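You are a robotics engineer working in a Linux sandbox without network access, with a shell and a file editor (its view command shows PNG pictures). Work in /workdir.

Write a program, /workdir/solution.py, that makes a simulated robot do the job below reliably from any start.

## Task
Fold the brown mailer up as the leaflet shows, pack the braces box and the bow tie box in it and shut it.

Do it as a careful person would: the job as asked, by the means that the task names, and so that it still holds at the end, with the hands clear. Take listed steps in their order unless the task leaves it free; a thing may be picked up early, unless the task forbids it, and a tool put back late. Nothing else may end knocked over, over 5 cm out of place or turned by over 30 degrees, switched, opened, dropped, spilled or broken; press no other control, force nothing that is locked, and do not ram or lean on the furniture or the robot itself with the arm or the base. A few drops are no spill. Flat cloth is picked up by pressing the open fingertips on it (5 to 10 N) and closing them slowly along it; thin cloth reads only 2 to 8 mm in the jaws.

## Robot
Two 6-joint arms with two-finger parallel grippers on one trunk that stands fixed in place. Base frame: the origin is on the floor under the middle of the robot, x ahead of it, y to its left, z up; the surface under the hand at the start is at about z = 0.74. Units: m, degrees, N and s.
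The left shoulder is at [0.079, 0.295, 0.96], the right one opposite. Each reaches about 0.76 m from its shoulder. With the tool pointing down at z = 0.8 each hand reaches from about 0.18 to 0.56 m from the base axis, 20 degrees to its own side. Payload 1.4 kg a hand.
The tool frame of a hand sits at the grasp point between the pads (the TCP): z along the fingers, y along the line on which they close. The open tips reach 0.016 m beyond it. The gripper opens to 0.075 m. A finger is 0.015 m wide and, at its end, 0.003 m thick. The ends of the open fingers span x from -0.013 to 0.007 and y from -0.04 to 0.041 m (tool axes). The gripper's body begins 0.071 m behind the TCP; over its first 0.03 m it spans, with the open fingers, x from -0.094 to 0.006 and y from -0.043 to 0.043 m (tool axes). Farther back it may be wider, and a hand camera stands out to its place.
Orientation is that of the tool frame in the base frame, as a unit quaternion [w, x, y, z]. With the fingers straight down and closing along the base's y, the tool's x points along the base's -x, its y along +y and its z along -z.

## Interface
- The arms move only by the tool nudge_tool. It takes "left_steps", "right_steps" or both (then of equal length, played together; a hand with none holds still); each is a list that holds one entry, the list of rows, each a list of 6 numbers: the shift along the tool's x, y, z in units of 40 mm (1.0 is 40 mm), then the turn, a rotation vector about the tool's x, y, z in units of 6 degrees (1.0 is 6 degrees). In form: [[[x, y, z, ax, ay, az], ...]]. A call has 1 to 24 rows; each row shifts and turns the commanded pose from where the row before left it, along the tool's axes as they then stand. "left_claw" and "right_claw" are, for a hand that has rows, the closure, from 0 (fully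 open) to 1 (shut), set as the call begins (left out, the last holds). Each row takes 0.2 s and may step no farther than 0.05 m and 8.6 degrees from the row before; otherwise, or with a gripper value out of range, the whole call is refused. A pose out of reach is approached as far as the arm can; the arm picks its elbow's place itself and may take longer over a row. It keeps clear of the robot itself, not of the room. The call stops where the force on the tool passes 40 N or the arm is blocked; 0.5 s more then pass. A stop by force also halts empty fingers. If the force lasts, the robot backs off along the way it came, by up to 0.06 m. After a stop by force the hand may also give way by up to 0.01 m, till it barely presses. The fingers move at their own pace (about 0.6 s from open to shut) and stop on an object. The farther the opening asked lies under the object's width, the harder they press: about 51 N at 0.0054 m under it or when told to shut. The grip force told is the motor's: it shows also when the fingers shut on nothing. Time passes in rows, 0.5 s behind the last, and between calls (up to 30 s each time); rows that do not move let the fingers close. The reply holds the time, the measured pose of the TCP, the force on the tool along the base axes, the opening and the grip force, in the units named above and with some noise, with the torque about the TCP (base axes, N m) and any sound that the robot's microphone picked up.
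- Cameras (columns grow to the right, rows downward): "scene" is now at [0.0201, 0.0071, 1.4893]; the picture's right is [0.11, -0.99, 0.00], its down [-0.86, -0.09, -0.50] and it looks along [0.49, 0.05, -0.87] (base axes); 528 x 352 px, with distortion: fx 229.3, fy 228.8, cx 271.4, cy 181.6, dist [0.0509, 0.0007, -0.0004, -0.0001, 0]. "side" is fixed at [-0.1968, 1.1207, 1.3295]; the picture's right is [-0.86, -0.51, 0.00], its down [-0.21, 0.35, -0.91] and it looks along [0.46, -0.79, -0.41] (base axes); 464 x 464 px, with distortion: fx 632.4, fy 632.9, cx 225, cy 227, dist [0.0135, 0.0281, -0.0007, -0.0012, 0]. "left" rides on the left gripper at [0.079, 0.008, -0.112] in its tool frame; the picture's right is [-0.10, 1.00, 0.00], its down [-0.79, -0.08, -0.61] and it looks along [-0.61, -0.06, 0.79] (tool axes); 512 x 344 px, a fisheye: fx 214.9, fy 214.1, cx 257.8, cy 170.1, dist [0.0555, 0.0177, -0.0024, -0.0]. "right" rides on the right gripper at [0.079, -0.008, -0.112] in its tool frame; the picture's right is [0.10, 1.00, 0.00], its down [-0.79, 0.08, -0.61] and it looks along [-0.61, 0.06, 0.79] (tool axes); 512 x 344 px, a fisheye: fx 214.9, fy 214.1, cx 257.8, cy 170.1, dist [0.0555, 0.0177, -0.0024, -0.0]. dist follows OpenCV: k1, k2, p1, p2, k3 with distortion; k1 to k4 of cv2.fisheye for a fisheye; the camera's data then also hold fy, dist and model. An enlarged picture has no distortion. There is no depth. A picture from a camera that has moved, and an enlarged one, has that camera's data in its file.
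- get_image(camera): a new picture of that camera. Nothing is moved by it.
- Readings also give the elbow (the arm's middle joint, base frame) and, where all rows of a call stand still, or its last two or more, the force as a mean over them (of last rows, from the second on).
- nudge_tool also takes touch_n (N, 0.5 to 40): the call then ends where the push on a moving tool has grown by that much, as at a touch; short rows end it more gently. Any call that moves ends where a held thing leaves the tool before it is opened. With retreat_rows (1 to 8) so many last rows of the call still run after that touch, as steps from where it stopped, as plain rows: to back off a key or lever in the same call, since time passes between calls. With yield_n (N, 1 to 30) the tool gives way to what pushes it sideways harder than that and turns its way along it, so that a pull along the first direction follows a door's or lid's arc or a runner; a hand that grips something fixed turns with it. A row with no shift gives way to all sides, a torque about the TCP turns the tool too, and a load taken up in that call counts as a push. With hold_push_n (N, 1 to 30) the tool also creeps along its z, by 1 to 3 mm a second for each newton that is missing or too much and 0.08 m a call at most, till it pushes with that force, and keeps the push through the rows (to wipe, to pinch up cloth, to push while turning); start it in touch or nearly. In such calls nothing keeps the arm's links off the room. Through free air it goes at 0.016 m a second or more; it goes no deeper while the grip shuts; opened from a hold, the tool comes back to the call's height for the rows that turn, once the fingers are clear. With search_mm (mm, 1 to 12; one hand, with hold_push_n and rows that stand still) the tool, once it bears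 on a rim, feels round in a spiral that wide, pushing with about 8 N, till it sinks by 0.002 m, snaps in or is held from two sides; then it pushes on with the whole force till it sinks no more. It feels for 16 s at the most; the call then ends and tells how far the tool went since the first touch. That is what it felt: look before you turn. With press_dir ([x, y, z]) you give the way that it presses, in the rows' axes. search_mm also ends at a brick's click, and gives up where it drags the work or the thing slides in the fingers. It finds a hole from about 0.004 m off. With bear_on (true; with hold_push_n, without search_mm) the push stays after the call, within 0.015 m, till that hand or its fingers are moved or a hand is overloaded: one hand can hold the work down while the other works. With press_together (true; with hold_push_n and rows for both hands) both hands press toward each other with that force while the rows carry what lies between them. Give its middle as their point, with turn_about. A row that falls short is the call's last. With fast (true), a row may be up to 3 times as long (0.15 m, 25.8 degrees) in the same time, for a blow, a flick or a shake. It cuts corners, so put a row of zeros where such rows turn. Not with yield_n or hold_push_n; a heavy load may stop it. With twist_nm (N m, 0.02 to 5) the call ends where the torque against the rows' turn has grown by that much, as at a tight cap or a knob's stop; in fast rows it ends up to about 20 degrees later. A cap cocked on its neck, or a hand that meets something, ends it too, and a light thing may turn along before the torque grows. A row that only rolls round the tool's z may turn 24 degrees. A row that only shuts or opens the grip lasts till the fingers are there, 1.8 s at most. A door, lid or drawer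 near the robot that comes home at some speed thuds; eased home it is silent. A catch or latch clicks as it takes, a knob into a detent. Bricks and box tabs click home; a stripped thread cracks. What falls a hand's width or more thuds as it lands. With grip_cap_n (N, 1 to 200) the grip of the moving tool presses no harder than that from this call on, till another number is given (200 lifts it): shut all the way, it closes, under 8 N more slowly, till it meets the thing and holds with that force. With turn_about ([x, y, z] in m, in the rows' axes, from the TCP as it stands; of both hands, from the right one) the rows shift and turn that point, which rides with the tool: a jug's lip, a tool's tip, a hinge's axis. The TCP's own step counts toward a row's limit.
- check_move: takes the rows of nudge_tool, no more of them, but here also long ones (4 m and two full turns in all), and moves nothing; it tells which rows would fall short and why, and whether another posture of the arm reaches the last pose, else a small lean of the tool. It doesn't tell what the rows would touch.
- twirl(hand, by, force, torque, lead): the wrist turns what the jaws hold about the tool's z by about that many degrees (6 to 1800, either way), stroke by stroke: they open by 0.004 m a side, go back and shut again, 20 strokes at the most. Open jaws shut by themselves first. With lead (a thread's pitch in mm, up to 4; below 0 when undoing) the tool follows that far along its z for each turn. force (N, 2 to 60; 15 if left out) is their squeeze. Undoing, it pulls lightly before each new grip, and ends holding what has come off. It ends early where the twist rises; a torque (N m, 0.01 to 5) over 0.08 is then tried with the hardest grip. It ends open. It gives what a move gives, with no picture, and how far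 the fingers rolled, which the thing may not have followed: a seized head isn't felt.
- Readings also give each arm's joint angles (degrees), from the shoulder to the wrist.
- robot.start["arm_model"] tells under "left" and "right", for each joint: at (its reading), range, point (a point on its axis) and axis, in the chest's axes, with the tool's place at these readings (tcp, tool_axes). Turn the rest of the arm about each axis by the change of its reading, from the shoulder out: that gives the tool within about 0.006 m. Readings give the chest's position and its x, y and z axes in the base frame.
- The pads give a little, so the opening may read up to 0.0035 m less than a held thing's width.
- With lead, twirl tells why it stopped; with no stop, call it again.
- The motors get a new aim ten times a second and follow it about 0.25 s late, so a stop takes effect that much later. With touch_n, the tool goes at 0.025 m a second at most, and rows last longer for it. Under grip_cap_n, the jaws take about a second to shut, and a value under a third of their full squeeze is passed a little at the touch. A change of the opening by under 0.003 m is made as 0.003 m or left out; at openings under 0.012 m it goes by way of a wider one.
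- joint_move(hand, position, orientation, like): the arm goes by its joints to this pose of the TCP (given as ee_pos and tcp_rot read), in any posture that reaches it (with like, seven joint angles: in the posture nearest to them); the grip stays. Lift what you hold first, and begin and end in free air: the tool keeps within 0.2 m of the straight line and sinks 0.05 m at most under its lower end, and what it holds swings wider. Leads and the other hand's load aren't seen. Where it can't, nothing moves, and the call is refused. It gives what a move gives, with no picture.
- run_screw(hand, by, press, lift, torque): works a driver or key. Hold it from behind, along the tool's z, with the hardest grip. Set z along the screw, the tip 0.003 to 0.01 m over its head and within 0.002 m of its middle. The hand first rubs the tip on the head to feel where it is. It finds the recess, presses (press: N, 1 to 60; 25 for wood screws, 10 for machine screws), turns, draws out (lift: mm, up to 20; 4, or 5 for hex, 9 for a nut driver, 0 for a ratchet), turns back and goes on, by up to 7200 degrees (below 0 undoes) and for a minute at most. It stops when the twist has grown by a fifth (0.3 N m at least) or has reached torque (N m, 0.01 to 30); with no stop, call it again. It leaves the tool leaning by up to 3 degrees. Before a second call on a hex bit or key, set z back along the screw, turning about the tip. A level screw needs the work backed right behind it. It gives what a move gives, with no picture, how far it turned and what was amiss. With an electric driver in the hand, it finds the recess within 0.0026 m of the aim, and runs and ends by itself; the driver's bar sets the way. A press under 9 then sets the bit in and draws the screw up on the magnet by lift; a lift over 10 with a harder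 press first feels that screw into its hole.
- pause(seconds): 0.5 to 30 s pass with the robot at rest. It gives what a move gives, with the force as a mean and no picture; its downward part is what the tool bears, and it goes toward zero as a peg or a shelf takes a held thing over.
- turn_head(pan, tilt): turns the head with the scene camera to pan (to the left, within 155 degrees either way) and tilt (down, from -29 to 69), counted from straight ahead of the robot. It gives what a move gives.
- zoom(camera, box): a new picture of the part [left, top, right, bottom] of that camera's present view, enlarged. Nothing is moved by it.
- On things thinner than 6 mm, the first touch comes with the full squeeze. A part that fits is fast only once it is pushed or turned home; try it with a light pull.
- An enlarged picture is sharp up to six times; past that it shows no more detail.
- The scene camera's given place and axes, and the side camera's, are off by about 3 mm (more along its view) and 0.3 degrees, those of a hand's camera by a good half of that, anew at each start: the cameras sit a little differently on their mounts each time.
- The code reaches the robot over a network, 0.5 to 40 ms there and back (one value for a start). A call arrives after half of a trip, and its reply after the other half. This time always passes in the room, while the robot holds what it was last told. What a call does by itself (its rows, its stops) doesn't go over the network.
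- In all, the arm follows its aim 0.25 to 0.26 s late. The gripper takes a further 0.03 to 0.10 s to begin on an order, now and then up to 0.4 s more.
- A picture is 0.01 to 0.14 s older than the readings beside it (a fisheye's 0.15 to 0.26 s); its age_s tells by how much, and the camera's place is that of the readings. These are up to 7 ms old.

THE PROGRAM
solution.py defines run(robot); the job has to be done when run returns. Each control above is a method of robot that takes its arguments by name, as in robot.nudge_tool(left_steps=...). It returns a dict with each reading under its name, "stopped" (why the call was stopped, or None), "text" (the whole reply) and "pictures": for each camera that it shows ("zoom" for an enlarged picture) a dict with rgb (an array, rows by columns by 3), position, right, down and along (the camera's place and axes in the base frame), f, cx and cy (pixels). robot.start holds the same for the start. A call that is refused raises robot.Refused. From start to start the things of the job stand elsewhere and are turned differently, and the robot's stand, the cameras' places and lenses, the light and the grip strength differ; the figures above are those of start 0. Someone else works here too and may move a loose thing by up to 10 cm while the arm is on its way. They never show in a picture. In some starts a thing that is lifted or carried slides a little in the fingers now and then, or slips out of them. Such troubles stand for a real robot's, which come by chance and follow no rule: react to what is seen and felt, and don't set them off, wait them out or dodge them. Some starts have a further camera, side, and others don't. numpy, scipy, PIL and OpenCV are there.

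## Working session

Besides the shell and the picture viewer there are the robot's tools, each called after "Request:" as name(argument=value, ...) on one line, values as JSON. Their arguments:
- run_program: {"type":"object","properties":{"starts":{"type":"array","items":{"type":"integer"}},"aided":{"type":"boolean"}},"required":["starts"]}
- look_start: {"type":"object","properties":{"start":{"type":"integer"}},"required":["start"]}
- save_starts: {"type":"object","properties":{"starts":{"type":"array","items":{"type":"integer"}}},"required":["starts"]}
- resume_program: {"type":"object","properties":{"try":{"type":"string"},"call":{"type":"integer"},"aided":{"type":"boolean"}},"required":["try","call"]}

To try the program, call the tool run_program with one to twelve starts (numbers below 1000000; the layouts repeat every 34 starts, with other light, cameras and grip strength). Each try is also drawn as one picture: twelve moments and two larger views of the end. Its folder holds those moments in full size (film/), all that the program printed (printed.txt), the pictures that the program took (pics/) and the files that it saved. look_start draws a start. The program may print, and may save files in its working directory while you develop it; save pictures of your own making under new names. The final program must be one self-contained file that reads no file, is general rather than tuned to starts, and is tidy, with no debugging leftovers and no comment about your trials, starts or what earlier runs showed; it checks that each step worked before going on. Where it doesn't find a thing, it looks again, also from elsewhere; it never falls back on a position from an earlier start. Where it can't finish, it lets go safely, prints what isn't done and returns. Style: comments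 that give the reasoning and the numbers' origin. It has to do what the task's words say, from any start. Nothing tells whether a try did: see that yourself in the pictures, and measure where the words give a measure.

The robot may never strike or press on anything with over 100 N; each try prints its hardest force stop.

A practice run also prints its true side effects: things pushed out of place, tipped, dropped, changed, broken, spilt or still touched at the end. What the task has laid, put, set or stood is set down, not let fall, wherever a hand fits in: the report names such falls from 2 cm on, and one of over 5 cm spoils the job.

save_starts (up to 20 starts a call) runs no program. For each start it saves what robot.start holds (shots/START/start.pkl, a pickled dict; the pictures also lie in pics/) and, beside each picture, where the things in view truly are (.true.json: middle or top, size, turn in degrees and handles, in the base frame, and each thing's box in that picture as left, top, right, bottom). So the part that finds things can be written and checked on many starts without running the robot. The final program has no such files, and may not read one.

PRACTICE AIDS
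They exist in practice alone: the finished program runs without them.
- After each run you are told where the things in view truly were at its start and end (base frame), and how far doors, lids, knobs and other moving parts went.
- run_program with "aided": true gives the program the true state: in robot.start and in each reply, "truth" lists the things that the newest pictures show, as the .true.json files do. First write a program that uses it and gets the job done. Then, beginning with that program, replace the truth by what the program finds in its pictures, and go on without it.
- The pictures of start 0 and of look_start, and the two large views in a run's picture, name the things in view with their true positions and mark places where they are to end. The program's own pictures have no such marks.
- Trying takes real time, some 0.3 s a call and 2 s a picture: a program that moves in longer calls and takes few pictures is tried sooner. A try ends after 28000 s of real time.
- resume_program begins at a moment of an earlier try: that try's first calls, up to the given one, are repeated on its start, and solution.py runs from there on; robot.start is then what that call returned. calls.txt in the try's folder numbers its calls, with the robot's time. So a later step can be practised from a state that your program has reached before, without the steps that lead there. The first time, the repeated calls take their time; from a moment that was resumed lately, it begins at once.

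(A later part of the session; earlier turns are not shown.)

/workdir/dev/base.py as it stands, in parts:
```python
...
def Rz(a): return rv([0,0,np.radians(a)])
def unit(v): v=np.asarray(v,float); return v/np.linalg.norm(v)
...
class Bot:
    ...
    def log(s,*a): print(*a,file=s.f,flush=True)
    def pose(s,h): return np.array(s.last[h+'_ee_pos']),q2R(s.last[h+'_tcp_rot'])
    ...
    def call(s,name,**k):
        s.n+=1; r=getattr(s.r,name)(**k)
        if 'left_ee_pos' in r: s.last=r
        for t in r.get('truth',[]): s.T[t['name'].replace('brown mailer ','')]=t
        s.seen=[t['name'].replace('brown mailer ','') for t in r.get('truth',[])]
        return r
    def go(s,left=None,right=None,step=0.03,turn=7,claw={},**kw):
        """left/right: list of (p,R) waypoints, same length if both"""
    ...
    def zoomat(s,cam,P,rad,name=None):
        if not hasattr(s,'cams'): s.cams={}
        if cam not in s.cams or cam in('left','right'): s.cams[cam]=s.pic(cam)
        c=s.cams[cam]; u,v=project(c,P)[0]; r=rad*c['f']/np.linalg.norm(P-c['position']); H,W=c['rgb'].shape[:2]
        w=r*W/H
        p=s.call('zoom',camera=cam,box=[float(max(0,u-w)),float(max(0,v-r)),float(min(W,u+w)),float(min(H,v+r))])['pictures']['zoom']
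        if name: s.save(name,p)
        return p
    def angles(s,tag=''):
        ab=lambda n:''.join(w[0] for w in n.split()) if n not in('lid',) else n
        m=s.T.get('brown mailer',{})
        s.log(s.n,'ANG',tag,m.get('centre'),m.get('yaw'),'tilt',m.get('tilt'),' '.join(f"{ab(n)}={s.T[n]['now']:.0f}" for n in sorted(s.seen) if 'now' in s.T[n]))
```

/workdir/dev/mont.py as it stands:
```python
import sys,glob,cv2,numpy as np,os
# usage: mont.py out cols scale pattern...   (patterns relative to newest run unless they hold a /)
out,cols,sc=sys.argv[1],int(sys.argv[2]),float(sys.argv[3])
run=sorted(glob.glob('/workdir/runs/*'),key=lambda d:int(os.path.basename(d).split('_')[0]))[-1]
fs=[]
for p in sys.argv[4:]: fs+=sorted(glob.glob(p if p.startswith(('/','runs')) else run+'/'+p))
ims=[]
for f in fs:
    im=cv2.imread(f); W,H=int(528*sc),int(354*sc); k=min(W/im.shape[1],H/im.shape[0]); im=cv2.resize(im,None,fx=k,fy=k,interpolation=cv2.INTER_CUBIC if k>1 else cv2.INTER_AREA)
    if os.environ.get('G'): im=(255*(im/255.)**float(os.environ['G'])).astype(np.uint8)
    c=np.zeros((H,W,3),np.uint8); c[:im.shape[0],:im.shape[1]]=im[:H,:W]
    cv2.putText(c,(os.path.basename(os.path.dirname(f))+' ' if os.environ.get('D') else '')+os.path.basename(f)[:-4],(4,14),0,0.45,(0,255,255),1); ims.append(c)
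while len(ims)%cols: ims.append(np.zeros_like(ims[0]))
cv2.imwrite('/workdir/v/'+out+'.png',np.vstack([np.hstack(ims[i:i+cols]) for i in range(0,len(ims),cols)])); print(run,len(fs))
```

View /workdir/v/m.png

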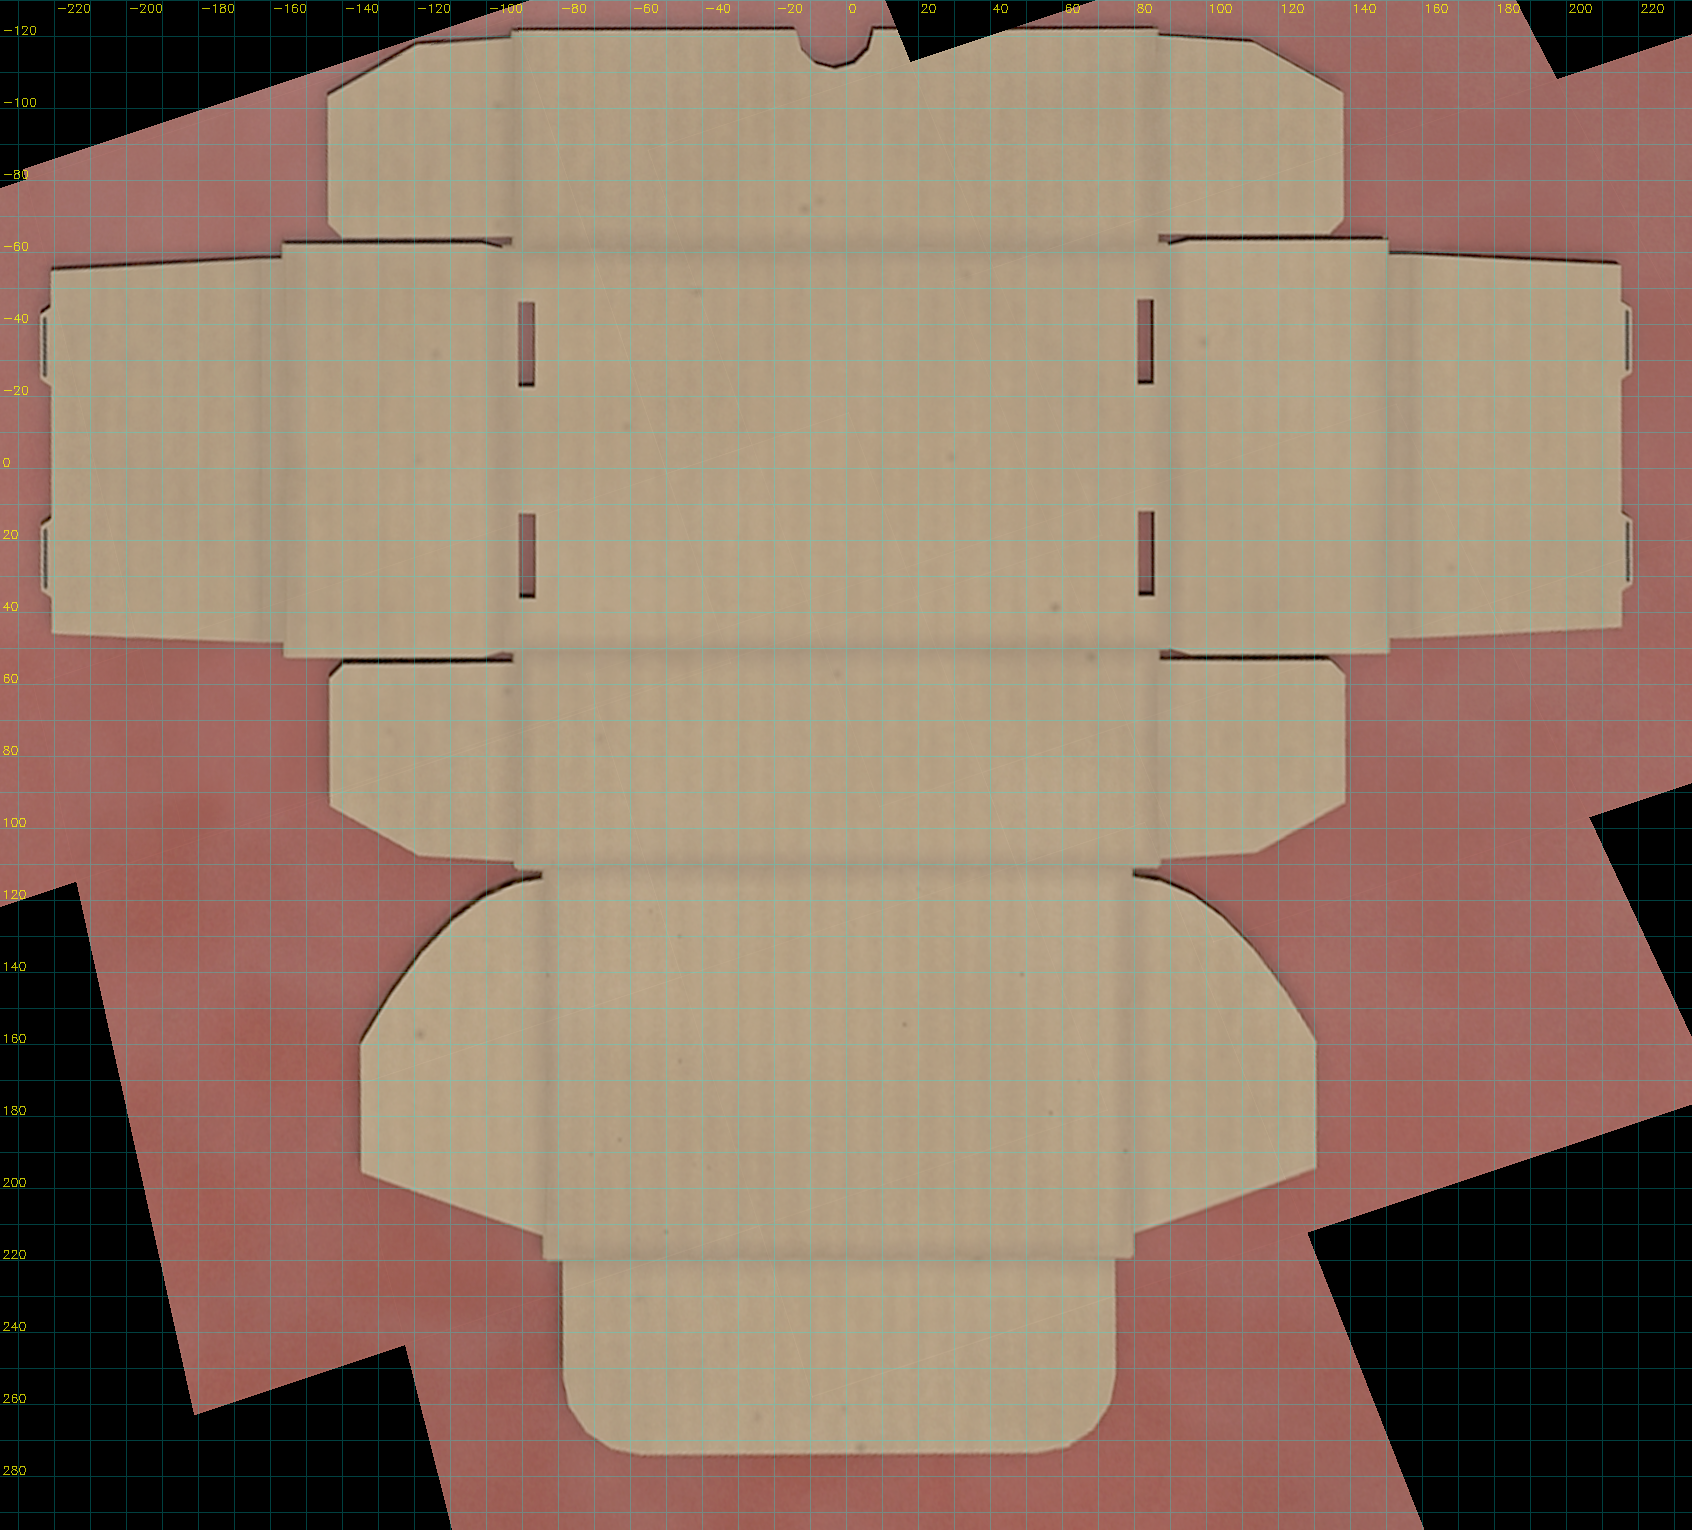

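```bash
cd /workdir/dev; cat >> base.py <<'EOF'
def frame(z,x):
    z=unit(z); x=np.asarray(x,float); x=unit(x-z*(x@z)); return np.c_[x,np.cross(z,x),z]
class M:
    """mailer frame, mm"""
    def __init__(s,c,yaw): s.c=np.r_[c[0],c[1],0.74]; s.R=Rz(yaw); s.yaw=yaw
    def p(s,*v): return s.c+s.R@np.array(v,float)/1000
    def d(s,*v): return s.R@np.array(v,float)
    def inv(s,P): return s.R.T@(np.asarray(P)-s.c)*1000
def tip(P,R,off=(1,0,16)): return (np.asarray(P)-R@np.array(off)/1000,R)
def tipof(b,h,off=(1,0,16)):
    p,R=b.pose(h); return p+R@np.array(off)/1000
EOF
cat > /workdir/solution.py <<'EOF'
import sys; sys.path.insert(0,'/workdir/dev')
from base import *
def run(robot):
    b=Bot(robot); m=M((0.448,-0.141),-81.6)
    b.call('turn_head',pan=-10,tilt=60)
    RR=frame(m.d(-0.3,0,-1),m.d(0,-1,0))
    a=np.radians(40); RL=frame(m.d(np.sin(a),0,-np.cos(a)),m.d(0,-1,0))
    gap=20; s=np.sign(RL[:,1]@m.d(-1,0,0)); off=(1,s*(gap/2+1),16)
    b.go(right=tip(m.p(0,0,80),RR),left=tip(m.p(-235,0,80),RL,off),claw={'right':1,'left':1-gap/75})
    for z in (20,10,7,4,1,-2,-5,-8,-11):
        b.go(right=[tip(m.p(0,0,z),RR)]*2); b.log('R',z,m.inv(tipof(b,'right')).round(1),b.last['right_ft_force'])
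    for z in (20,10,7,4,1,-2,-5,-8,-5,-3):
        b.go(left=[tip(m.p(-235,0,z),RL,off)]*2); b.log('L',z,m.inv(tipof(b,'left',off)).round(1),b.last['left_ft_force'])
    i=0
    def shot():
        nonlocal i
        b.zoomat('scene',m.p(-150,0,20),0.10,f's{i:02d}'); b.angles(); i+=1
    shot()
    for x in (-228,-224,-220,-216,-212):
        b.go(left=[tip(m.p(x,0,-3),RL,off)]*2); b.log('L',x,m.inv(tipof(b,'left',off)).round(1),b.last['left_ft_force'])
    shot()
    for x,z in ((-212,2),(-212,7),(-211,12),(-209,20),(-205,30),(-195,45),(-175,60),(-150,70),(-120,70),(-100,70),(-130,70),(-170,60),(-240,40)):
        b.go(left=[tip(m.p(x,0,z),RL,off)]*2,step=0.005); b.log('L',x,z,m.inv(tipof(b,'left',off)).round(1),b.last['left_ft_force'])
        shot()
    b.call('pause',seconds=10); shot()
EOF
```

```text
(no output)
```

Request:
run_program(starts=[2], aided=true)

```text
start 2: the program ran to its end; ended at 60 s after 57 calls; force stops 0; side effects: wj mailer is still touched; picture: runs/006_start2/film.png
truly, at the start (base frame, m): brown mailer middle [0.448, -0.141, 0.741], turned -82.0 degrees; braces box middle [0.497, -0.549, 0.749], turned -20.0 degrees; brown mailer inside top [0.452, -0.141, 0.743], turned -82.0 degrees; bow tie box middle [0.565, 0.263, 0.749], turned -151.0 degrees; brown mailer right inner wall middle [0.476, -0.33, 0.741], turned to 0.0 degrees (shut 90.0, open 0.0); brown mailer right front ear middle [0.38, -0.268, 0.741], turned to -0.0 degrees (shut 90.0, open 0.0); brown mailer right wall top middle [0.471, -0.298, 0.741], turned to 0.0 degrees (shut 90.0, open 0.0); brown mailer left inner wall middle [0.42, 0.048, 0.741], turned to 0.0 degrees (shut 90.0, open 0.0); brown mailer right outer wall middle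 [0.466, -0.264, 0.741], turned to -0.0 degrees (shut 90.0, open 0.0)
truly, at the end (base frame, m): brown mailer middle [0.448, -0.141, 0.741], turned -82.0 degrees; braces box middle [0.497, -0.549, 0.749], turned -20.0 degrees; brown mailer inside top [0.452, -0.14, 0.743], turned -82.0 degrees; bow tie box middle [0.565, 0.263, 0.749], turned -151.0 degrees; brown mailer left inner wall middle [0.42, 0.048, 0.742], turned to -0.0 degrees (shut 90.0, open 0.0); brown mailer back wall middle [0.534, -0.128, 0.741], turned to 0.0 degrees (shut 90.0, open 0.0); brown mailer front wall middle [0.362, -0.154, 0.741], turned to 0.0 degrees (shut 90.0, open 0.0); brown mailer left wall top middle [0.425, 0.015, 0.742], turned to -0.0 degrees (shut 90.0, open 0.0); brown mailer right outer wall middle [0.466, -0.264, 0.741], turned to 0.0 degrees (shut 90.0, open 0.0); brown mailer left outer wall middle [0.43, -0.018, 0.742], turned to 0.0 degrees (shut 90.0, open 0.0); brown mailer right back ear middle [0.549, -0.242, 0.742], turned to 0.0 degrees (shut 90.0, open 0.0); brown mailer right front ear middle [0.38, -0.267, 0.742], turned to 0.0 degrees (shut 90.0, open 0.0); brown mailer left back ear middle [0.516, -0.015, 0.741], turned to 0.0 degrees (shut 90.0, open 0.0); brown mailer left front ear middle [0.347, -0.04, 0.742], turned to 0.0 degrees (shut 90.0, open 0.0); brown mailer right wall top middle [0.471, -0.297, 0.742], turned to -0.0 degrees (shut 90.0, open 0.0); brown mailer lid middle [0.619, -0.116, 0.741], turned to -0.0 degrees (shut 90.0, open 0.0)
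truly, parts that move: brown mailer right inner wall turns from 90 (shut) to 0 (open) degrees: 0 at the start, 0 to 0 on the way, 0 at the end; brown mailer right front ear turns from 90 (shut) to 0 (open) degrees: -0 at the start, -0 to -0 on the way, 0 at the end; brown mailer right wall top turns from 90 (shut) to 0 (open) degrees: 0 at the start, 0 to 0 on the way, -0 at the end; brown mailer left inner wall turns from 90 (shut) to 0 (open) degrees: 0 at the start, 0 to 0 on the way, -0 at the end; brown mailer right outer wall turns from 90 (shut) to 0 (open) degrees: -0 at the start, -0 to -0 on the way, 0 at the end; brown mailer back wall turns from 90 (shut) to 0 (open) degrees: -0 at the start, -0 to -0 on the way, 0 at the end; brown mailer front wall turns from 90 (shut) to 0 (open) degrees: 0 at the start, 0 to 0 on the way, 0 at the end; brown mailer left wall top turns from 90 (shut) to 0 (open) degrees: 0 at the start, 0 to 0 on the way, -0 at the end
```

```bash
cd /workdir; d=$(ls -d runs/* | tail -1); cat $d/log.txt; G=0.7 python3 dev/mont.py m 4 0.75 's??.png'
```

```text
R 20 [ 1.1  0.6 21.7] [0.2, 0.0, 1.2]
R 10 [ 1.2 -0.4 10.5] [1.2, -0.1, 0.7]
R 7 [1.9 0.3 8.7] [-0.5, -0.5, 1.0]
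R 4 [1.2 0.1 5.1] [-0.9, 0.0, 0.9]
R 1 [ 1.6 -0.1  4.3] [-1.5, -1.1, 5.1]
R -2 [ 0.7 -0.2  3.5] [0.3, -1.2, 8.2]
R -5 [ 0.1 -0.8  3.1] [-1.2, -2.2, 12.2]
R -8 [ 0.  -0.9  2.6] [-1.5, -2.8, 16.4]
R -11 [-0.  -1.2  1.9] [0.9, -3.6, 20.3]
L 20 [-236.2   -0.3   21.3] [-0.5, -0.2, 0.6]
L 10 [-236.8   -0.8   10.9] [0.3, -0.6, 0.5]
L 7 [-236.    -0.5    7.8] [-0.2, 0.7, 1.2]
L 4 [-235.9   -1.     4.1] [-0.6, 0.4, 1.0]
L 1 [-236.5   -0.8    1.5] [0.1, 0.2, 2.0]
L -2 [-236.2   -0.7   -1.2] [0.4, 0.2, 1.6]
L -5 [-235.5   -1.4   -3.5] [-0.3, 1.3, 2.9]
L -8 [-234.8   -1.9   -4. ] [-3.5, 3.4, 7.0]
L -5 [-234.7   -1.7   -3.2] [-0.2, 1.6, 2.0]
L -3 [-234.5   -1.6   -3. ] [0.6, 2.0, -0.5]
23 ANG  [0.448, -0.141, 0.741] -82.0 tilt 0 bw=0 fw=0 lbe=0 lfe=0 liw=-0 low=0 lwt=-0 lid=-0 rbe=0 rfe=0 row=0 rwt=-0
L -228 [-228.    -1.6   -1.7] [-1.9, -0.1, 1.0]
L -224 [-224.2   -1.8   -1.6] [-1.9, 0.7, 1.3]
L -220 [-220.1   -1.4   -1.5] [0.6, 0.5, 1.2]
L -216 [-216.5   -2.2   -1.1] [-1.8, 0.5, 1.6]
L -212 [-214.5   -2.3   -1.4] [-2.4, 3.7, 3.5]
29 ANG  [0.448, -0.141, 0.741] -82.0 tilt 0 bw=0 fw=0 lbe=0 lfe=0 liw=-0 low=0 lwt=-0 lid=-0 rbe=0 rfe=0 row=0 rwt=-0
L -212 2 [-214.    -2.3   -0.1] [1.7, 1.5, -0.9]
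31 ANG  [0.448, -0.141, 0.741] -82.0 tilt 0 bw=0 fw=0 lbe=0 lfe=0 liw=-0 low=0 lwt=-0 lid=-0 rbe=0 rfe=0 row=0 rwt=-0
L -212 7 [-212.4   -0.1    5.3] [0.3, -0.7, -1.5]
33 ANG  [0.448, -0.141, 0.741] -82.0 tilt 0 bw=0 fw=0 lbe=0 lfe=0 liw=-0 low=0 lwt=-0 lid=-0 rbe=0 rfe=0 row=0 rwt=-0
L -211 12 [-211.8   -0.6   10.4] [-1.2, 0.6, -1.7]
35 ANG  [0.448, -0.141, 0.741] -82.0 tilt 0 bw=0 fw=0 lbe=0 lfe=0 liw=-0 low=0 lwt=-0 lid=-0 rbe=0 rfe=0 row=0 rwt=-0
L -209 20 [-209.2   -0.3   18.8] [0.5, 0.5, -2.0]
37 ANG  [0.448, -0.141, 0.741] -82.0 tilt 0 bw=0 fw=0 lbe=0 lfe=0 liw=-0 low=0 lwt=-0 lid=-0 rbe=0 rfe=0 row=0 rwt=-0
L -205 30 [-204.6   -0.6   28.7] [1.4, -0.5, -1.3]
39 ANG  [0.448, -0.141, 0.741] -82.0 tilt 0 bw=0 fw=0 lbe=0 lfe=0 liw=-0 low=0 lwt=-0 lid=-0 rbe=0 rfe=0 row=0 rwt=-0
L -195 45 [-194.9   -1.3   44. ] [0.8, -0.5, -0.8]
41 ANG  [0.448, -0.141, 0.741] -82.0 tilt 0 bw=0 fw=0 lbe=0 lfe=0 liw=-0 low=0 lwt=-0 lid=-0 rbe=0 rfe=0 row=0 rwt=-0
L -175 60 [-174.5   -1.2   59.1] [0.3, 0.6, -1.0]
43 ANG  [0.448, -0.141, 0.741] -82.0 tilt 0 bw=0 fw=0 lbe=0 lfe=0 liw=-0 low=0 lwt=-0 lid=-0 rbe=0 rfe=0 row=0 rwt=-0
L -150 70 [-148.7    0.3   71.6] [-2.5, 1.3, 0.1]
45 ANG  [0.448, -0.141, 0.741] -82.0 tilt 0 bw=0 fw=0 lbe=0 lfe=0 liw=-0 low=0 lwt=-0 lid=-0 rbe=0 rfe=0 row=0 rwt=-0
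L -120 70 [-119.5   -0.2   71.3] [-1.9, 2.2, 0.4]
47 ANG  [0.448, -0.141, 0.741] -82.0 tilt 0 bw=0 fw=0 lbe=0 lfe=0 liw=-0 low=0 lwt=-0 lid=-0 rbe=0 rfe=0 row=0 rwt=-0
L -100 70 [-99.4  -1.   71.6] [-3.1, 1.5, 0.3]
49 ANG  [0.448, -0.141, 0.741] -82.0 tilt 0 bw=0 fw=0 lbe=0 lfe=0 liw=-0 low=0 lwt=-0 lid=-0 rbe=0 rfe=0 row=0 rwt=-0
L -130 70 [-130.3   -1.1   68.1] [3.6, -0.8, -0.6]
51 ANG  [0.448, -0.141, 0.741] -82.0 tilt 0 bw=0 fw=0 lbe=0 lfe=0 liw=-0 low=0 lwt=-0 lid=-0 rbe=0 rfe=0 row=0 rwt=-0
L -170 60 [-171.1   -1.3   57.8] [2.0, -0.3, 0.1]
53 ANG  [0.448, -0.141, 0.741] -82.0 tilt 0 bw=0 fw=0 lbe=0 lfe=0 liw=-0 low=0 lwt=-0 lid=-0 rbe=0 rfe=0 row=0 rwt=-0
L -240 40 [-239.6   -0.2   39.2] [1.8, -0.3, -0.9]
55 ANG  [0.448, -0.141, 0.741] -82.0 tilt 0 bw=0 fw=0 lbe=0 lfe=0 liw=-0 low=0 lwt=-0 lid=-0 rbe=0 rfe=0 row=0 rwt=-0
57 ANG  [0.448, -0.141, 0.741] -82.0 tilt 0 bw=0 fw=0 lbe=0 lfe=0 liw=-0 low=0 lwt=-0 lid=-0 rbe=0 rfe=0 row=0 rwt=-0
/workdir/runs/006_start2 16
```

View /workdir/v/m.png

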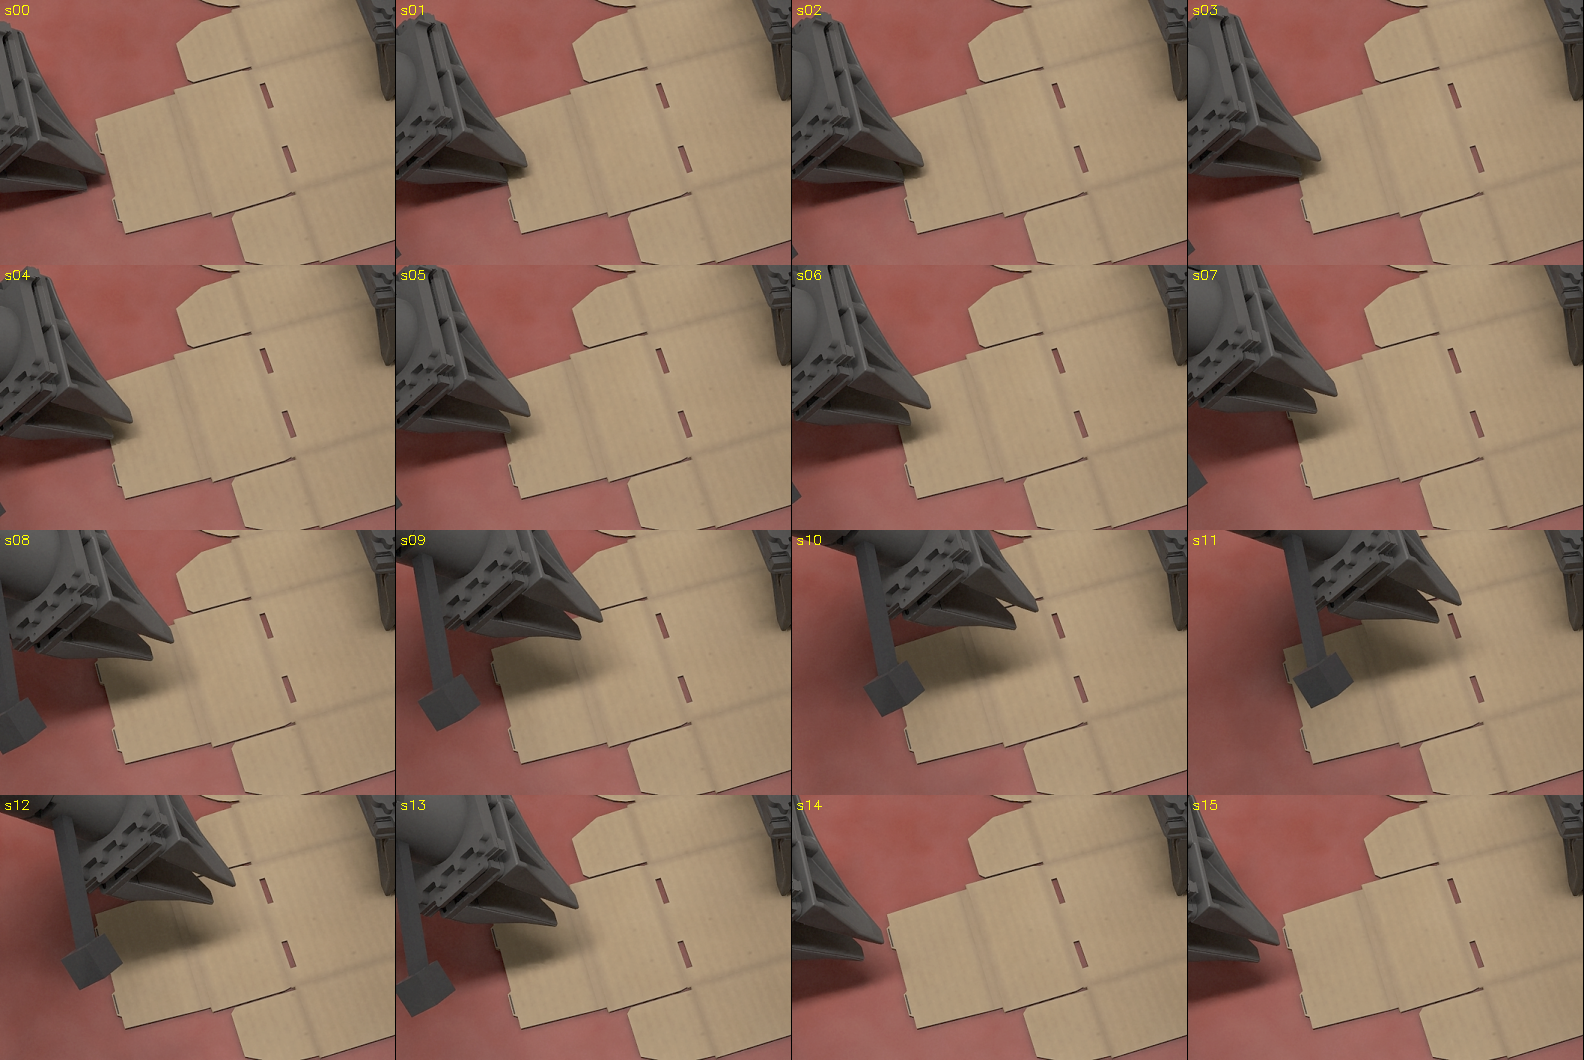

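```bash
cat > /workdir/solution.py <<'EOF'
import sys; sys.path.insert(0,'/workdir/dev')
from base import *
def run(robot):
    b=Bot(robot); m=M((0.448,-0.141),-81.6)
    b.call('turn_head',pan=-10,tilt=60)
    RR=frame(m.d(-0.3,0,-1),m.d(0,-1,0))
    a=np.radians(50); RL=frame(m.d(np.sin(a),0,-np.cos(a)),m.d(0,-1,0))
    gap=30; s=np.sign(RL[:,1]@m.d(-1,0,0)); off=(1,s*(gap/2+1),16)
    b.go(right=tip(m.p(0,0,80),RR),left=tip(m.p(-235,0,80),RL,off),claw={'right':1,'left':1-gap/75})
    b.go(right=[tip(m.p(0,0,10),RR)]*2,left=[tip(m.p(-235,0,10),RL,off)]*2)
    b.go(right=[tip(m.p(0,0,-12),RR)]*2,left=[tip(m.p(-235,0,-9),RL,off)]*2,step=0.005)
    i=0
    def shot():
        nonlocal i
        P=tipof(b,'left',off)
        b.zoomat('scene',P+m.d(0.02,0,0),0.045,f's{i:02d}'); b.angles(); i+=1
    for x,z in ((-225,-9),(-220,-9),(-216,-9),(-212,-9),(-208,-9),(-204,-9),(-204,-5),(-204,-1),(-204,3),(-204,7),(-204,12),(-203,20),(-200,30),(-190,45),(-175,60),(-150,70),(-120,70),(-100,70),(-170,60),(-240,40)):
        b.go(left=[tip(m.p(x,0,z),RL,off)]*2,step=0.005); b.log('L',x,z,m.inv(tipof(b,'left',off)).round(1),b.last['left_ft_force'])
        shot()
EOF
```

```text
(no output)
```

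Request:
run_program(starts=[2], aided=true)

```text
start 2: the program ran to its end; ended at 37 s after 45 calls; force stops 0; side effects: wj mailer is still touched; picture: runs/007_start2/film.png
truly, at the start (base frame, m): brown mailer middle [0.448, -0.141, 0.741], turned -82.0 degrees; braces box middle [0.497, -0.549, 0.749], turned -20.0 degrees; brown mailer inside top [0.452, -0.141, 0.743], turned -82.0 degrees; bow tie box middle [0.565, 0.263, 0.749], turned -151.0 degrees; brown mailer right inner wall middle [0.476, -0.33, 0.741], turned to 0.0 degrees (shut 90.0, open 0.0); brown mailer right front ear middle [0.38, -0.268, 0.741], turned to -0.0 degrees (shut 90.0, open 0.0); brown mailer right wall top middle [0.471, -0.298, 0.741], turned to 0.0 degrees (shut 90.0, open 0.0); brown mailer left inner wall middle [0.42, 0.048, 0.741], turned to 0.0 degrees (shut 90.0, open 0.0); brown mailer right outer wall middle [0.466, -0.264, 0.741], turned to -0.0 degrees (shut 90.0, open 0.0)
truly, at the end (base frame, m): brown mailer middle [0.448, -0.144, 0.741], turned -82.0 degrees; braces box middle [0.497, -0.549, 0.749], turned -20.0 degrees; brown mailer inside top [0.452, -0.143, 0.743], turned -82.0 degrees; bow tie box middle [0.565, 0.263, 0.749], turned -151.0 degrees; brown mailer left inner wall middle [0.42, 0.045, 0.742], turned to 0.0 degrees (shut 90.0, open 0.0); brown mailer back wall middle [0.535, -0.131, 0.742], turned to 0.0 degrees (shut 90.0, open 0.0); brown mailer front wall middle [0.363, -0.156, 0.742], turned to 0.1 degrees (shut 90.0, open 0.0); brown mailer left wall top middle [0.425, 0.012, 0.742], turned to -0.1 degrees (shut 90.0, open 0.0); brown mailer right outer wall middle [0.467, -0.266, 0.742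], turned to 0.5 degrees (shut 90.0, open 0.0); brown mailer left outer wall middle [0.43, -0.021, 0.742], turned to 0.0 degrees (shut 90.0, open 0.0); brown mailer right back ear middle [0.55, -0.245, 0.742], turned to 0.0 degrees (shut 90.0, open 0.0); brown mailer right front ear middle [0.381, -0.27, 0.742], turned to 0.0 degrees (shut 90.0, open 0.0); brown mailer left back ear middle [0.516, -0.017, 0.742], turned to 0.0 degrees (shut 90.0, open 0.0); brown mailer left front ear middle [0.347, -0.043, 0.742], turned to 0.0 degrees (shut 90.0, open 0.0); brown mailer right wall top middle [0.472, -0.3, 0.742], turned to -0.0 degrees (shut 90.0, open 0.0); brown mailer lid middle [0.619, -0.118, 0.742], turned to -0.0 degrees (shut 90.0, open 0.0)
truly, parts that move: brown mailer right inner wall turns from 90 (shut) to 0 (open) degrees: 0 at the start, 0 to 0 on the way, 0 at the end; brown mailer right front ear turns from 90 (shut) to 0 (open) degrees: -0 at the start, -0 to -0 on the way, 0 at the end; brown mailer right wall top turns from 90 (shut) to 0 (open) degrees: 0 at the start, 0 to 0 on the way, -0 at the end; brown mailer left inner wall turns from 90 (shut) to 0 (open) degrees: 0 at the start, 0 to 0.3 on the way, 0 at the end; brown mailer right outer wall turns from 90 (shut) to 0 (open) degrees: -0 at the start, -0 to 0.5 on the way, 0.5 at the end; brown mailer back wall turns from 90 (shut) to 0 (open) degrees: -0 at the start, -0 to -0 on the way, 0 at the end; brown mailer front wall turns from 90 (shut) to 0 (open) degrees: 0 at the start, 0 to 0.1 on the way, 0.1 at the end; brown mailer left wall top turns from 90 (shut) to 0 (open) degrees: 0 at the start, -0.1 to 0.2 on the way, -0.1 at the end
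```

```bash
cd /workdir; d=$(ls -d runs/* | tail -1); cat $d/log.txt; G=0.7 python3 dev/mont.py m 4 0.75 's??.png'
```

```text
L -225 -9 [-226.4   -0.5   -4. ] [0.1, 9.3, 11.2]
7 ANG  [0.448, -0.141, 0.741] -82.0 tilt 0 bw=0 fw=0 lbe=0 lfe=0 liw=-0 low=0 lwt=-0 lid=-0 rbe=0 rfe=0 row=0 rwt=-0
L -220 -9 [-220.8   -0.3   -4. ] [-1.5, 7.5, 8.4]
9 ANG  [0.448, -0.141, 0.741] -82.0 tilt 0 bw=0 fw=0 lbe=0 lfe=0 liw=-0 low=0 lwt=-0 lid=-0 rbe=0 rfe=0 row=0 rwt=-0
L -216 -9 [-217.1   -0.    -4. ] [-1.9, 4.9, 6.9]
11 ANG  [0.448, -0.141, 0.741] -82.0 tilt 0 bw=0 fw=0 lbe=0 lfe=0 liw=-0 low=0 lwt=-0 lid=-0 rbe=0 rfe=0 row=0 rwt=-0
L -212 -9 [-213.5   -0.5   -3.9] [-2.2, 7.7, 7.7]
13 ANG  [0.448, -0.141, 0.741] -82.0 tilt 0 bw=0 fw=0 lbe=0 lfe=0 liw=-0 low=0 lwt=-0 lid=-0 rbe=0 rfe=0 row=0 rwt=-0
L -208 -9 [-212.6   -0.8   -4. ] [-4.5, 12.8, 11.9]
15 ANG  [0.448, -0.141, 0.741] -82.0 tilt 0 bw=0 fw=0 lbe=0 lfe=0 liw=0 low=0 lwt=0 lid=-0 rbe=0 rfe=0 row=0 rwt=-0
L -204 -9 [-209.5   -1.2   -4. ] [-1.4, 15.7, 12.3]
17 ANG  [0.448, -0.144, 0.741] -82.0 tilt 0 bw=0 fw=0 lbe=0 lfe=0 liw=0 low=0 lwt=0 lid=-0 rbe=0 rfe=0 row=0 rwt=-0
L -204 -5 [-209.4   -0.9   -3.3] [-0.8, 13.5, 9.1]
19 ANG  [0.448, -0.144, 0.741] -82.0 tilt 0 bw=0 fw=0 lbe=0 lfe=0 liw=0 low=0 lwt=0 lid=-0 rbe=0 rfe=0 row=0 rwt=-0
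L -204 -1 [-209.9   -2.9   -2.5] [0.8, 9.4, 4.3]
21 ANG  [0.448, -0.144, 0.741] -82.0 tilt 0 bw=0 fw=0 lbe=0 lfe=0 liw=0 low=0 lwt=0 lid=-0 rbe=0 rfe=0 row=0 rwt=-0
L -204 3 [-210.7   -3.4   -2.1] [0.8, 6.6, -0.1]
23 ANG  [0.448, -0.144, 0.741] -82.0 tilt 0 bw=0 fw=0 lbe=0 lfe=0 liw=0 low=0 lwt=0 lid=-0 rbe=0 rfe=0 row=0 rwt=-0
L -204 7 [-207.4   -1.8    3. ] [1.0, 0.3, -1.4]
25 ANG  [0.448, -0.144, 0.741] -82.0 tilt 0 bw=0 fw=0 lbe=0 lfe=0 liw=0 low=0 lwt=-0 lid=-0 rbe=0 rfe=0 row=0 rwt=-0
L -204 12 [-205.9    0.8    9. ] [1.8, 0.1, -1.9]
27 ANG  [0.448, -0.144, 0.741] -82.0 tilt 0 bw=0 fw=0 lbe=0 lfe=0 liw=0 low=0 lwt=-0 lid=-0 rbe=0 rfe=0 row=0 rwt=-0
L -203 20 [-205.     1.4   17.4] [0.3, -0.5, -0.5]
29 ANG  [0.448, -0.144, 0.741] -82.0 tilt 0 bw=0 fw=0 lbe=0 lfe=0 liw=0 low=0 lwt=-0 lid=-0 rbe=0 rfe=0 row=0 rwt=-0
L -200 30 [-201.1    0.2   27.7] [0.3, -0.3, -2.0]
31 ANG  [0.448, -0.144, 0.741] -82.0 tilt 0 bw=0 fw=0 lbe=0 lfe=0 liw=0 low=0 lwt=-0 lid=-0 rbe=0 rfe=0 row=0 rwt=-0
L -190 45 [-190.8   -0.9   44. ] [0.3, 0.6, -1.6]
33 ANG  [0.448, -0.144, 0.741] -82.0 tilt 0 bw=0 fw=0 lbe=0 lfe=0 liw=0 low=0 lwt=-0 lid=-0 rbe=0 rfe=0 row=0 rwt=-0
L -175 60 [-175.2   -1.1   58.7] [1.3, -0.6, -1.3]
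35 ANG  [0.448, -0.144, 0.741] -82.0 tilt 0 bw=0 fw=0 lbe=0 lfe=0 liw=0 low=0 lwt=-0 lid=-0 rbe=0 rfe=0 row=0 rwt=-0
L -150 70 [-149.8   -0.3   71.6] [-1.7, 0.4, 1.0]
37 ANG  [0.448, -0.144, 0.741] -82.0 tilt 0 bw=0 fw=0 lbe=0 lfe=0 liw=0 low=0 lwt=-0 lid=-0 rbe=0 rfe=0 row=0 rwt=-0
L -120 70 [-120.7   -2.    71.5] [-1.9, 0.7, 1.8]
39 ANG  [0.448, -0.144, 0.741] -82.0 tilt 0 bw=0 fw=0 lbe=0 lfe=0 liw=0 low=0 lwt=-0 lid=-0 rbe=0 rfe=0 row=0 rwt=-0
L -100 70 [-100.9   -1.5   71.9] [-2.2, 1.4, 0.4]
41 ANG  [0.448, -0.144, 0.741] -82.0 tilt 0 bw=0 fw=0 lbe=0 lfe=0 liw=0 low=0 lwt=-0 lid=-0 rbe=0 rfe=0 row=0 rwt=-0
L -170 60 [-169.4    0.2   58.2] [1.5, -1.1, -1.2]
43 ANG  [0.448, -0.144, 0.741] -82.0 tilt 0 bw=0 fw=0 lbe=0 lfe=0 liw=0 low=0 lwt=-0 lid=-0 rbe=0 rfe=0 row=0 rwt=-0
L -240 40 [-239.5    1.2   39.8] [1.3, -0.5, 0.4]
45 ANG  [0.448, -0.144, 0.741] -82.0 tilt 0 bw=0 fw=0 lbe=0 lfe=0 liw=0 low=0 lwt=-0 lid=-0 rbe=0 rfe=0 row=0 rwt=-0
/workdir/runs/007_start2 20
```

View /workdir/v/m.png

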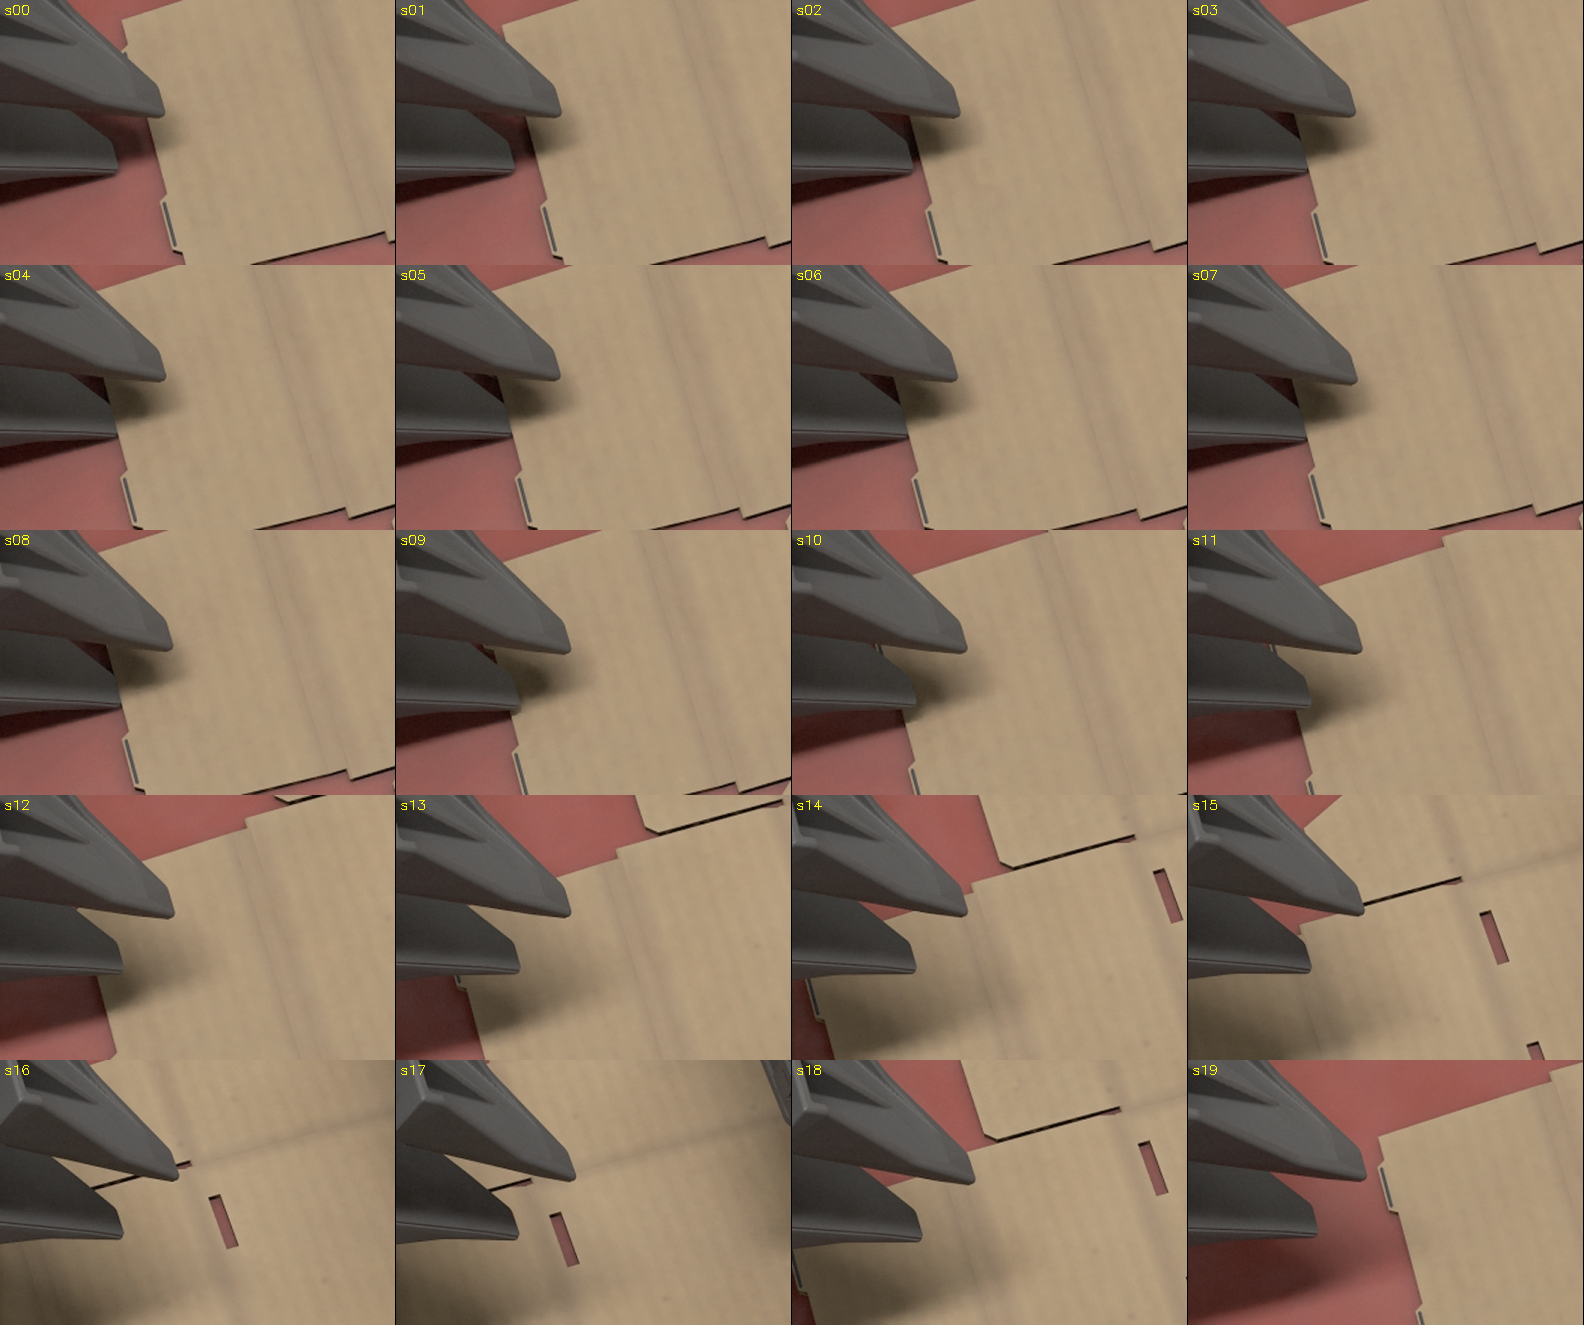

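```bash
cat > /workdir/solution.py <<'EOF'
import sys; sys.path.insert(0,'/workdir/dev')
from base import *
def run(robot):
    b=Bot(robot); m=M((0.448,-0.141),-81.6)
    b.call('turn_head',pan=-10,tilt=60)
    RR=frame(m.d(-0.3,0,-1),m.d(0,-1,0))
    b.go(right=tip(m.p(0,0,80),RR),claw={'right':1})
    b.go(right=[tip(m.p(0,0,10),RR)]*2)
    b.go(right=[tip(m.p(0,0,-16),RR)]*2,step=0.005)
    b.zoomat('scene',m.p(-150,0,20),0.10)
    for k,(al,gap) in enumerate(((10,60),(20,40),(30,30),(0,0),(15,0))):
        a=np.radians(al); RL=frame(m.d(np.sin(a),0,-np.cos(a)),m.d(0,-1,0))
        s=np.sign(RL[:,1]@m.d(-1,0,0)); off=(1,s*(gap/2+1),16)
        b.go(left=tip(m.p(-235,0,60),RL,off),claw={'left':1-gap/75})
        b.go(left=[tip(m.p(-235,0,10),RL,off)]*2)
        b.go(left=[tip(m.p(-235,0,-8),RL,off)]*2,step=0.005)
        e=m.inv(b.T['brown mailer']['centre'])[0]
        b.log('====',al,gap,e)
        for j,(x,z) in enumerate(((-220,-8),(-214,-8),(-210,-8),(-207,-8),(-207,-3),(-207,1),(-207,5),(-207,9),(-206,14))):
            b.go(left=[tip(m.p(x+e,0,z),RL,off)]*2,step=0.005); b.log('L',x,z,m.inv(tipof(b,'left',off)).round(1),b.last['left_ft_force'],[b.T[n]['now'] for n in ('left outer wall','left wall top','left inner wall')])
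            if j in (3,6,8): b.zoomat('scene',tipof(b,'left',off)+m.d(0.02,0,0),0.045,f's{k}{j}')
        b.go(left=tip(m.p(-235,0,20),RL,off))
EOF
cat > /workdir/dev/L <<'EOF'
#!/bin/bash
cd /workdir; d=$(ls -d runs/* | sort -t/ -k2 -n | tail -1); cat $d/log.txt | cut -c1-${W:-220}; grep -A12 Traceback $d/printed.txt
EOF
chmod +x /workdir/dev/L
```

```text
(no output)
```

Request:
run_program(starts=[2], aided=true)

```text
start 2: the program ran to its end; ended at 79 s after 86 calls; force stops 1, the hardest at 40 N; side effects: wj mailer is still touched; picture: runs/008_start2/film.png
truly, at the start (base frame, m): brown mailer middle [0.448, -0.141, 0.741], turned -82.0 degrees; braces box middle [0.497, -0.549, 0.749], turned -20.0 degrees; brown mailer inside top [0.452, -0.141, 0.743], turned -82.0 degrees; bow tie box middle [0.565, 0.263, 0.749], turned -151.0 degrees; brown mailer right inner wall middle [0.476, -0.33, 0.741], turned to 0.0 degrees (shut 90.0, open 0.0); brown mailer right front ear middle [0.38, -0.268, 0.741], turned to -0.0 degrees (shut 90.0, open 0.0); brown mailer right wall top middle [0.471, -0.298, 0.741], turned to 0.0 degrees (shut 90.0, open 0.0); brown mailer left inner wall middle [0.42, 0.048, 0.741], turned to 0.0 degrees (shut 90.0, open 0.0); brown mailer right outer wall middle [0.466, -0.264, 0.741], turned to -0.0 degrees (shut 90.0, open 0.0)
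truly, at the end (base frame, m): brown mailer middle [0.447, -0.142, 0.741], turned -81.0 degrees; braces box middle [0.497, -0.549, 0.749], turned -20.0 degrees; brown mailer inside top [0.451, -0.141, 0.743], turned -81.0 degrees; bow tie box middle [0.565, 0.263, 0.749], turned -151.0 degrees; brown mailer left inner wall middle [0.418, 0.047, 0.743], turned to 1.2 degrees (shut 90.0, open 0.0); brown mailer back wall middle [0.534, -0.129, 0.741], turned to 0.0 degrees (shut 90.0, open 0.0); brown mailer front wall middle [0.362, -0.155, 0.742], turned to 0.0 degrees (shut 90.0, open 0.0); brown mailer left wall top middle [0.423, 0.014, 0.742], turned to 1.2 degrees (shut 90.0, open 0.0); brown mailer right outer wall middle [0.466, -0.265, 0.742], turned to 0.0 degrees (shut 90.0, open 0.0); brown mailer left outer wall middle [0.429, -0.019, 0.742], turned to 0.1 degrees (shut 90.0, open 0.0); brown mailer right back ear middle [0.55, -0.242, 0.742], turned to 0.0 degrees (shut 90.0, open 0.0); brown mailer right front ear middle [0.38, -0.269, 0.742], turned to 0.0 degrees (shut 90.0, open 0.0); brown mailer left back ear middle [0.515, -0.015, 0.742], turned to 0.0 degrees (shut 90.0, open 0.0); brown mailer left front ear middle [0.345, -0.041, 0.742], turned to 0.0 degrees (shut 90.0, open 0.0); brown mailer right wall top middle [0.471, -0.298, 0.742], turned to -0.0 degrees (shut 90.0, open 0.0); brown mailer lid middle [0.618, -0.116, 0.741], turned to -0.0 degrees (shut 90.0, open 0.0)
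truly, parts that move: brown mailer right inner wall turns from 90 (shut) to 0 (open) degrees: 0 at the start, 0 to 0 on the way, -0 at the end; brown mailer right front ear turns from 90 (shut) to 0 (open) degrees: -0 at the start, -0 to -0 on the way, 0 at the end; brown mailer right wall top turns from 90 (shut) to 0 (open) degrees: 0 at the start, 0 to 0 on the way, -0 at the end; brown mailer left inner wall turns from 90 (shut) to 0 (open) degrees: 0 at the start, 0 to 2.5 on the way, 1.2 at the end; brown mailer right outer wall turns from 90 (shut) to 0 (open) degrees: -0 at the start, -0 to -0 on the way, 0 at the end; brown mailer back wall turns from 90 (shut) to 0 (open) degrees: -0 at the start, -0 to -0 on the way, 0 at the end; brown mailer front wall turns from 90 (shut) to 0 (open) degrees: 0 at the start, 0 to 0 on the way, 0 at the end; brown mailer left outer wall turns from 90 (shut) to 0 (open) degrees: -0 at the start, -0 to 3.6 on the way, 0.1 at the end
```

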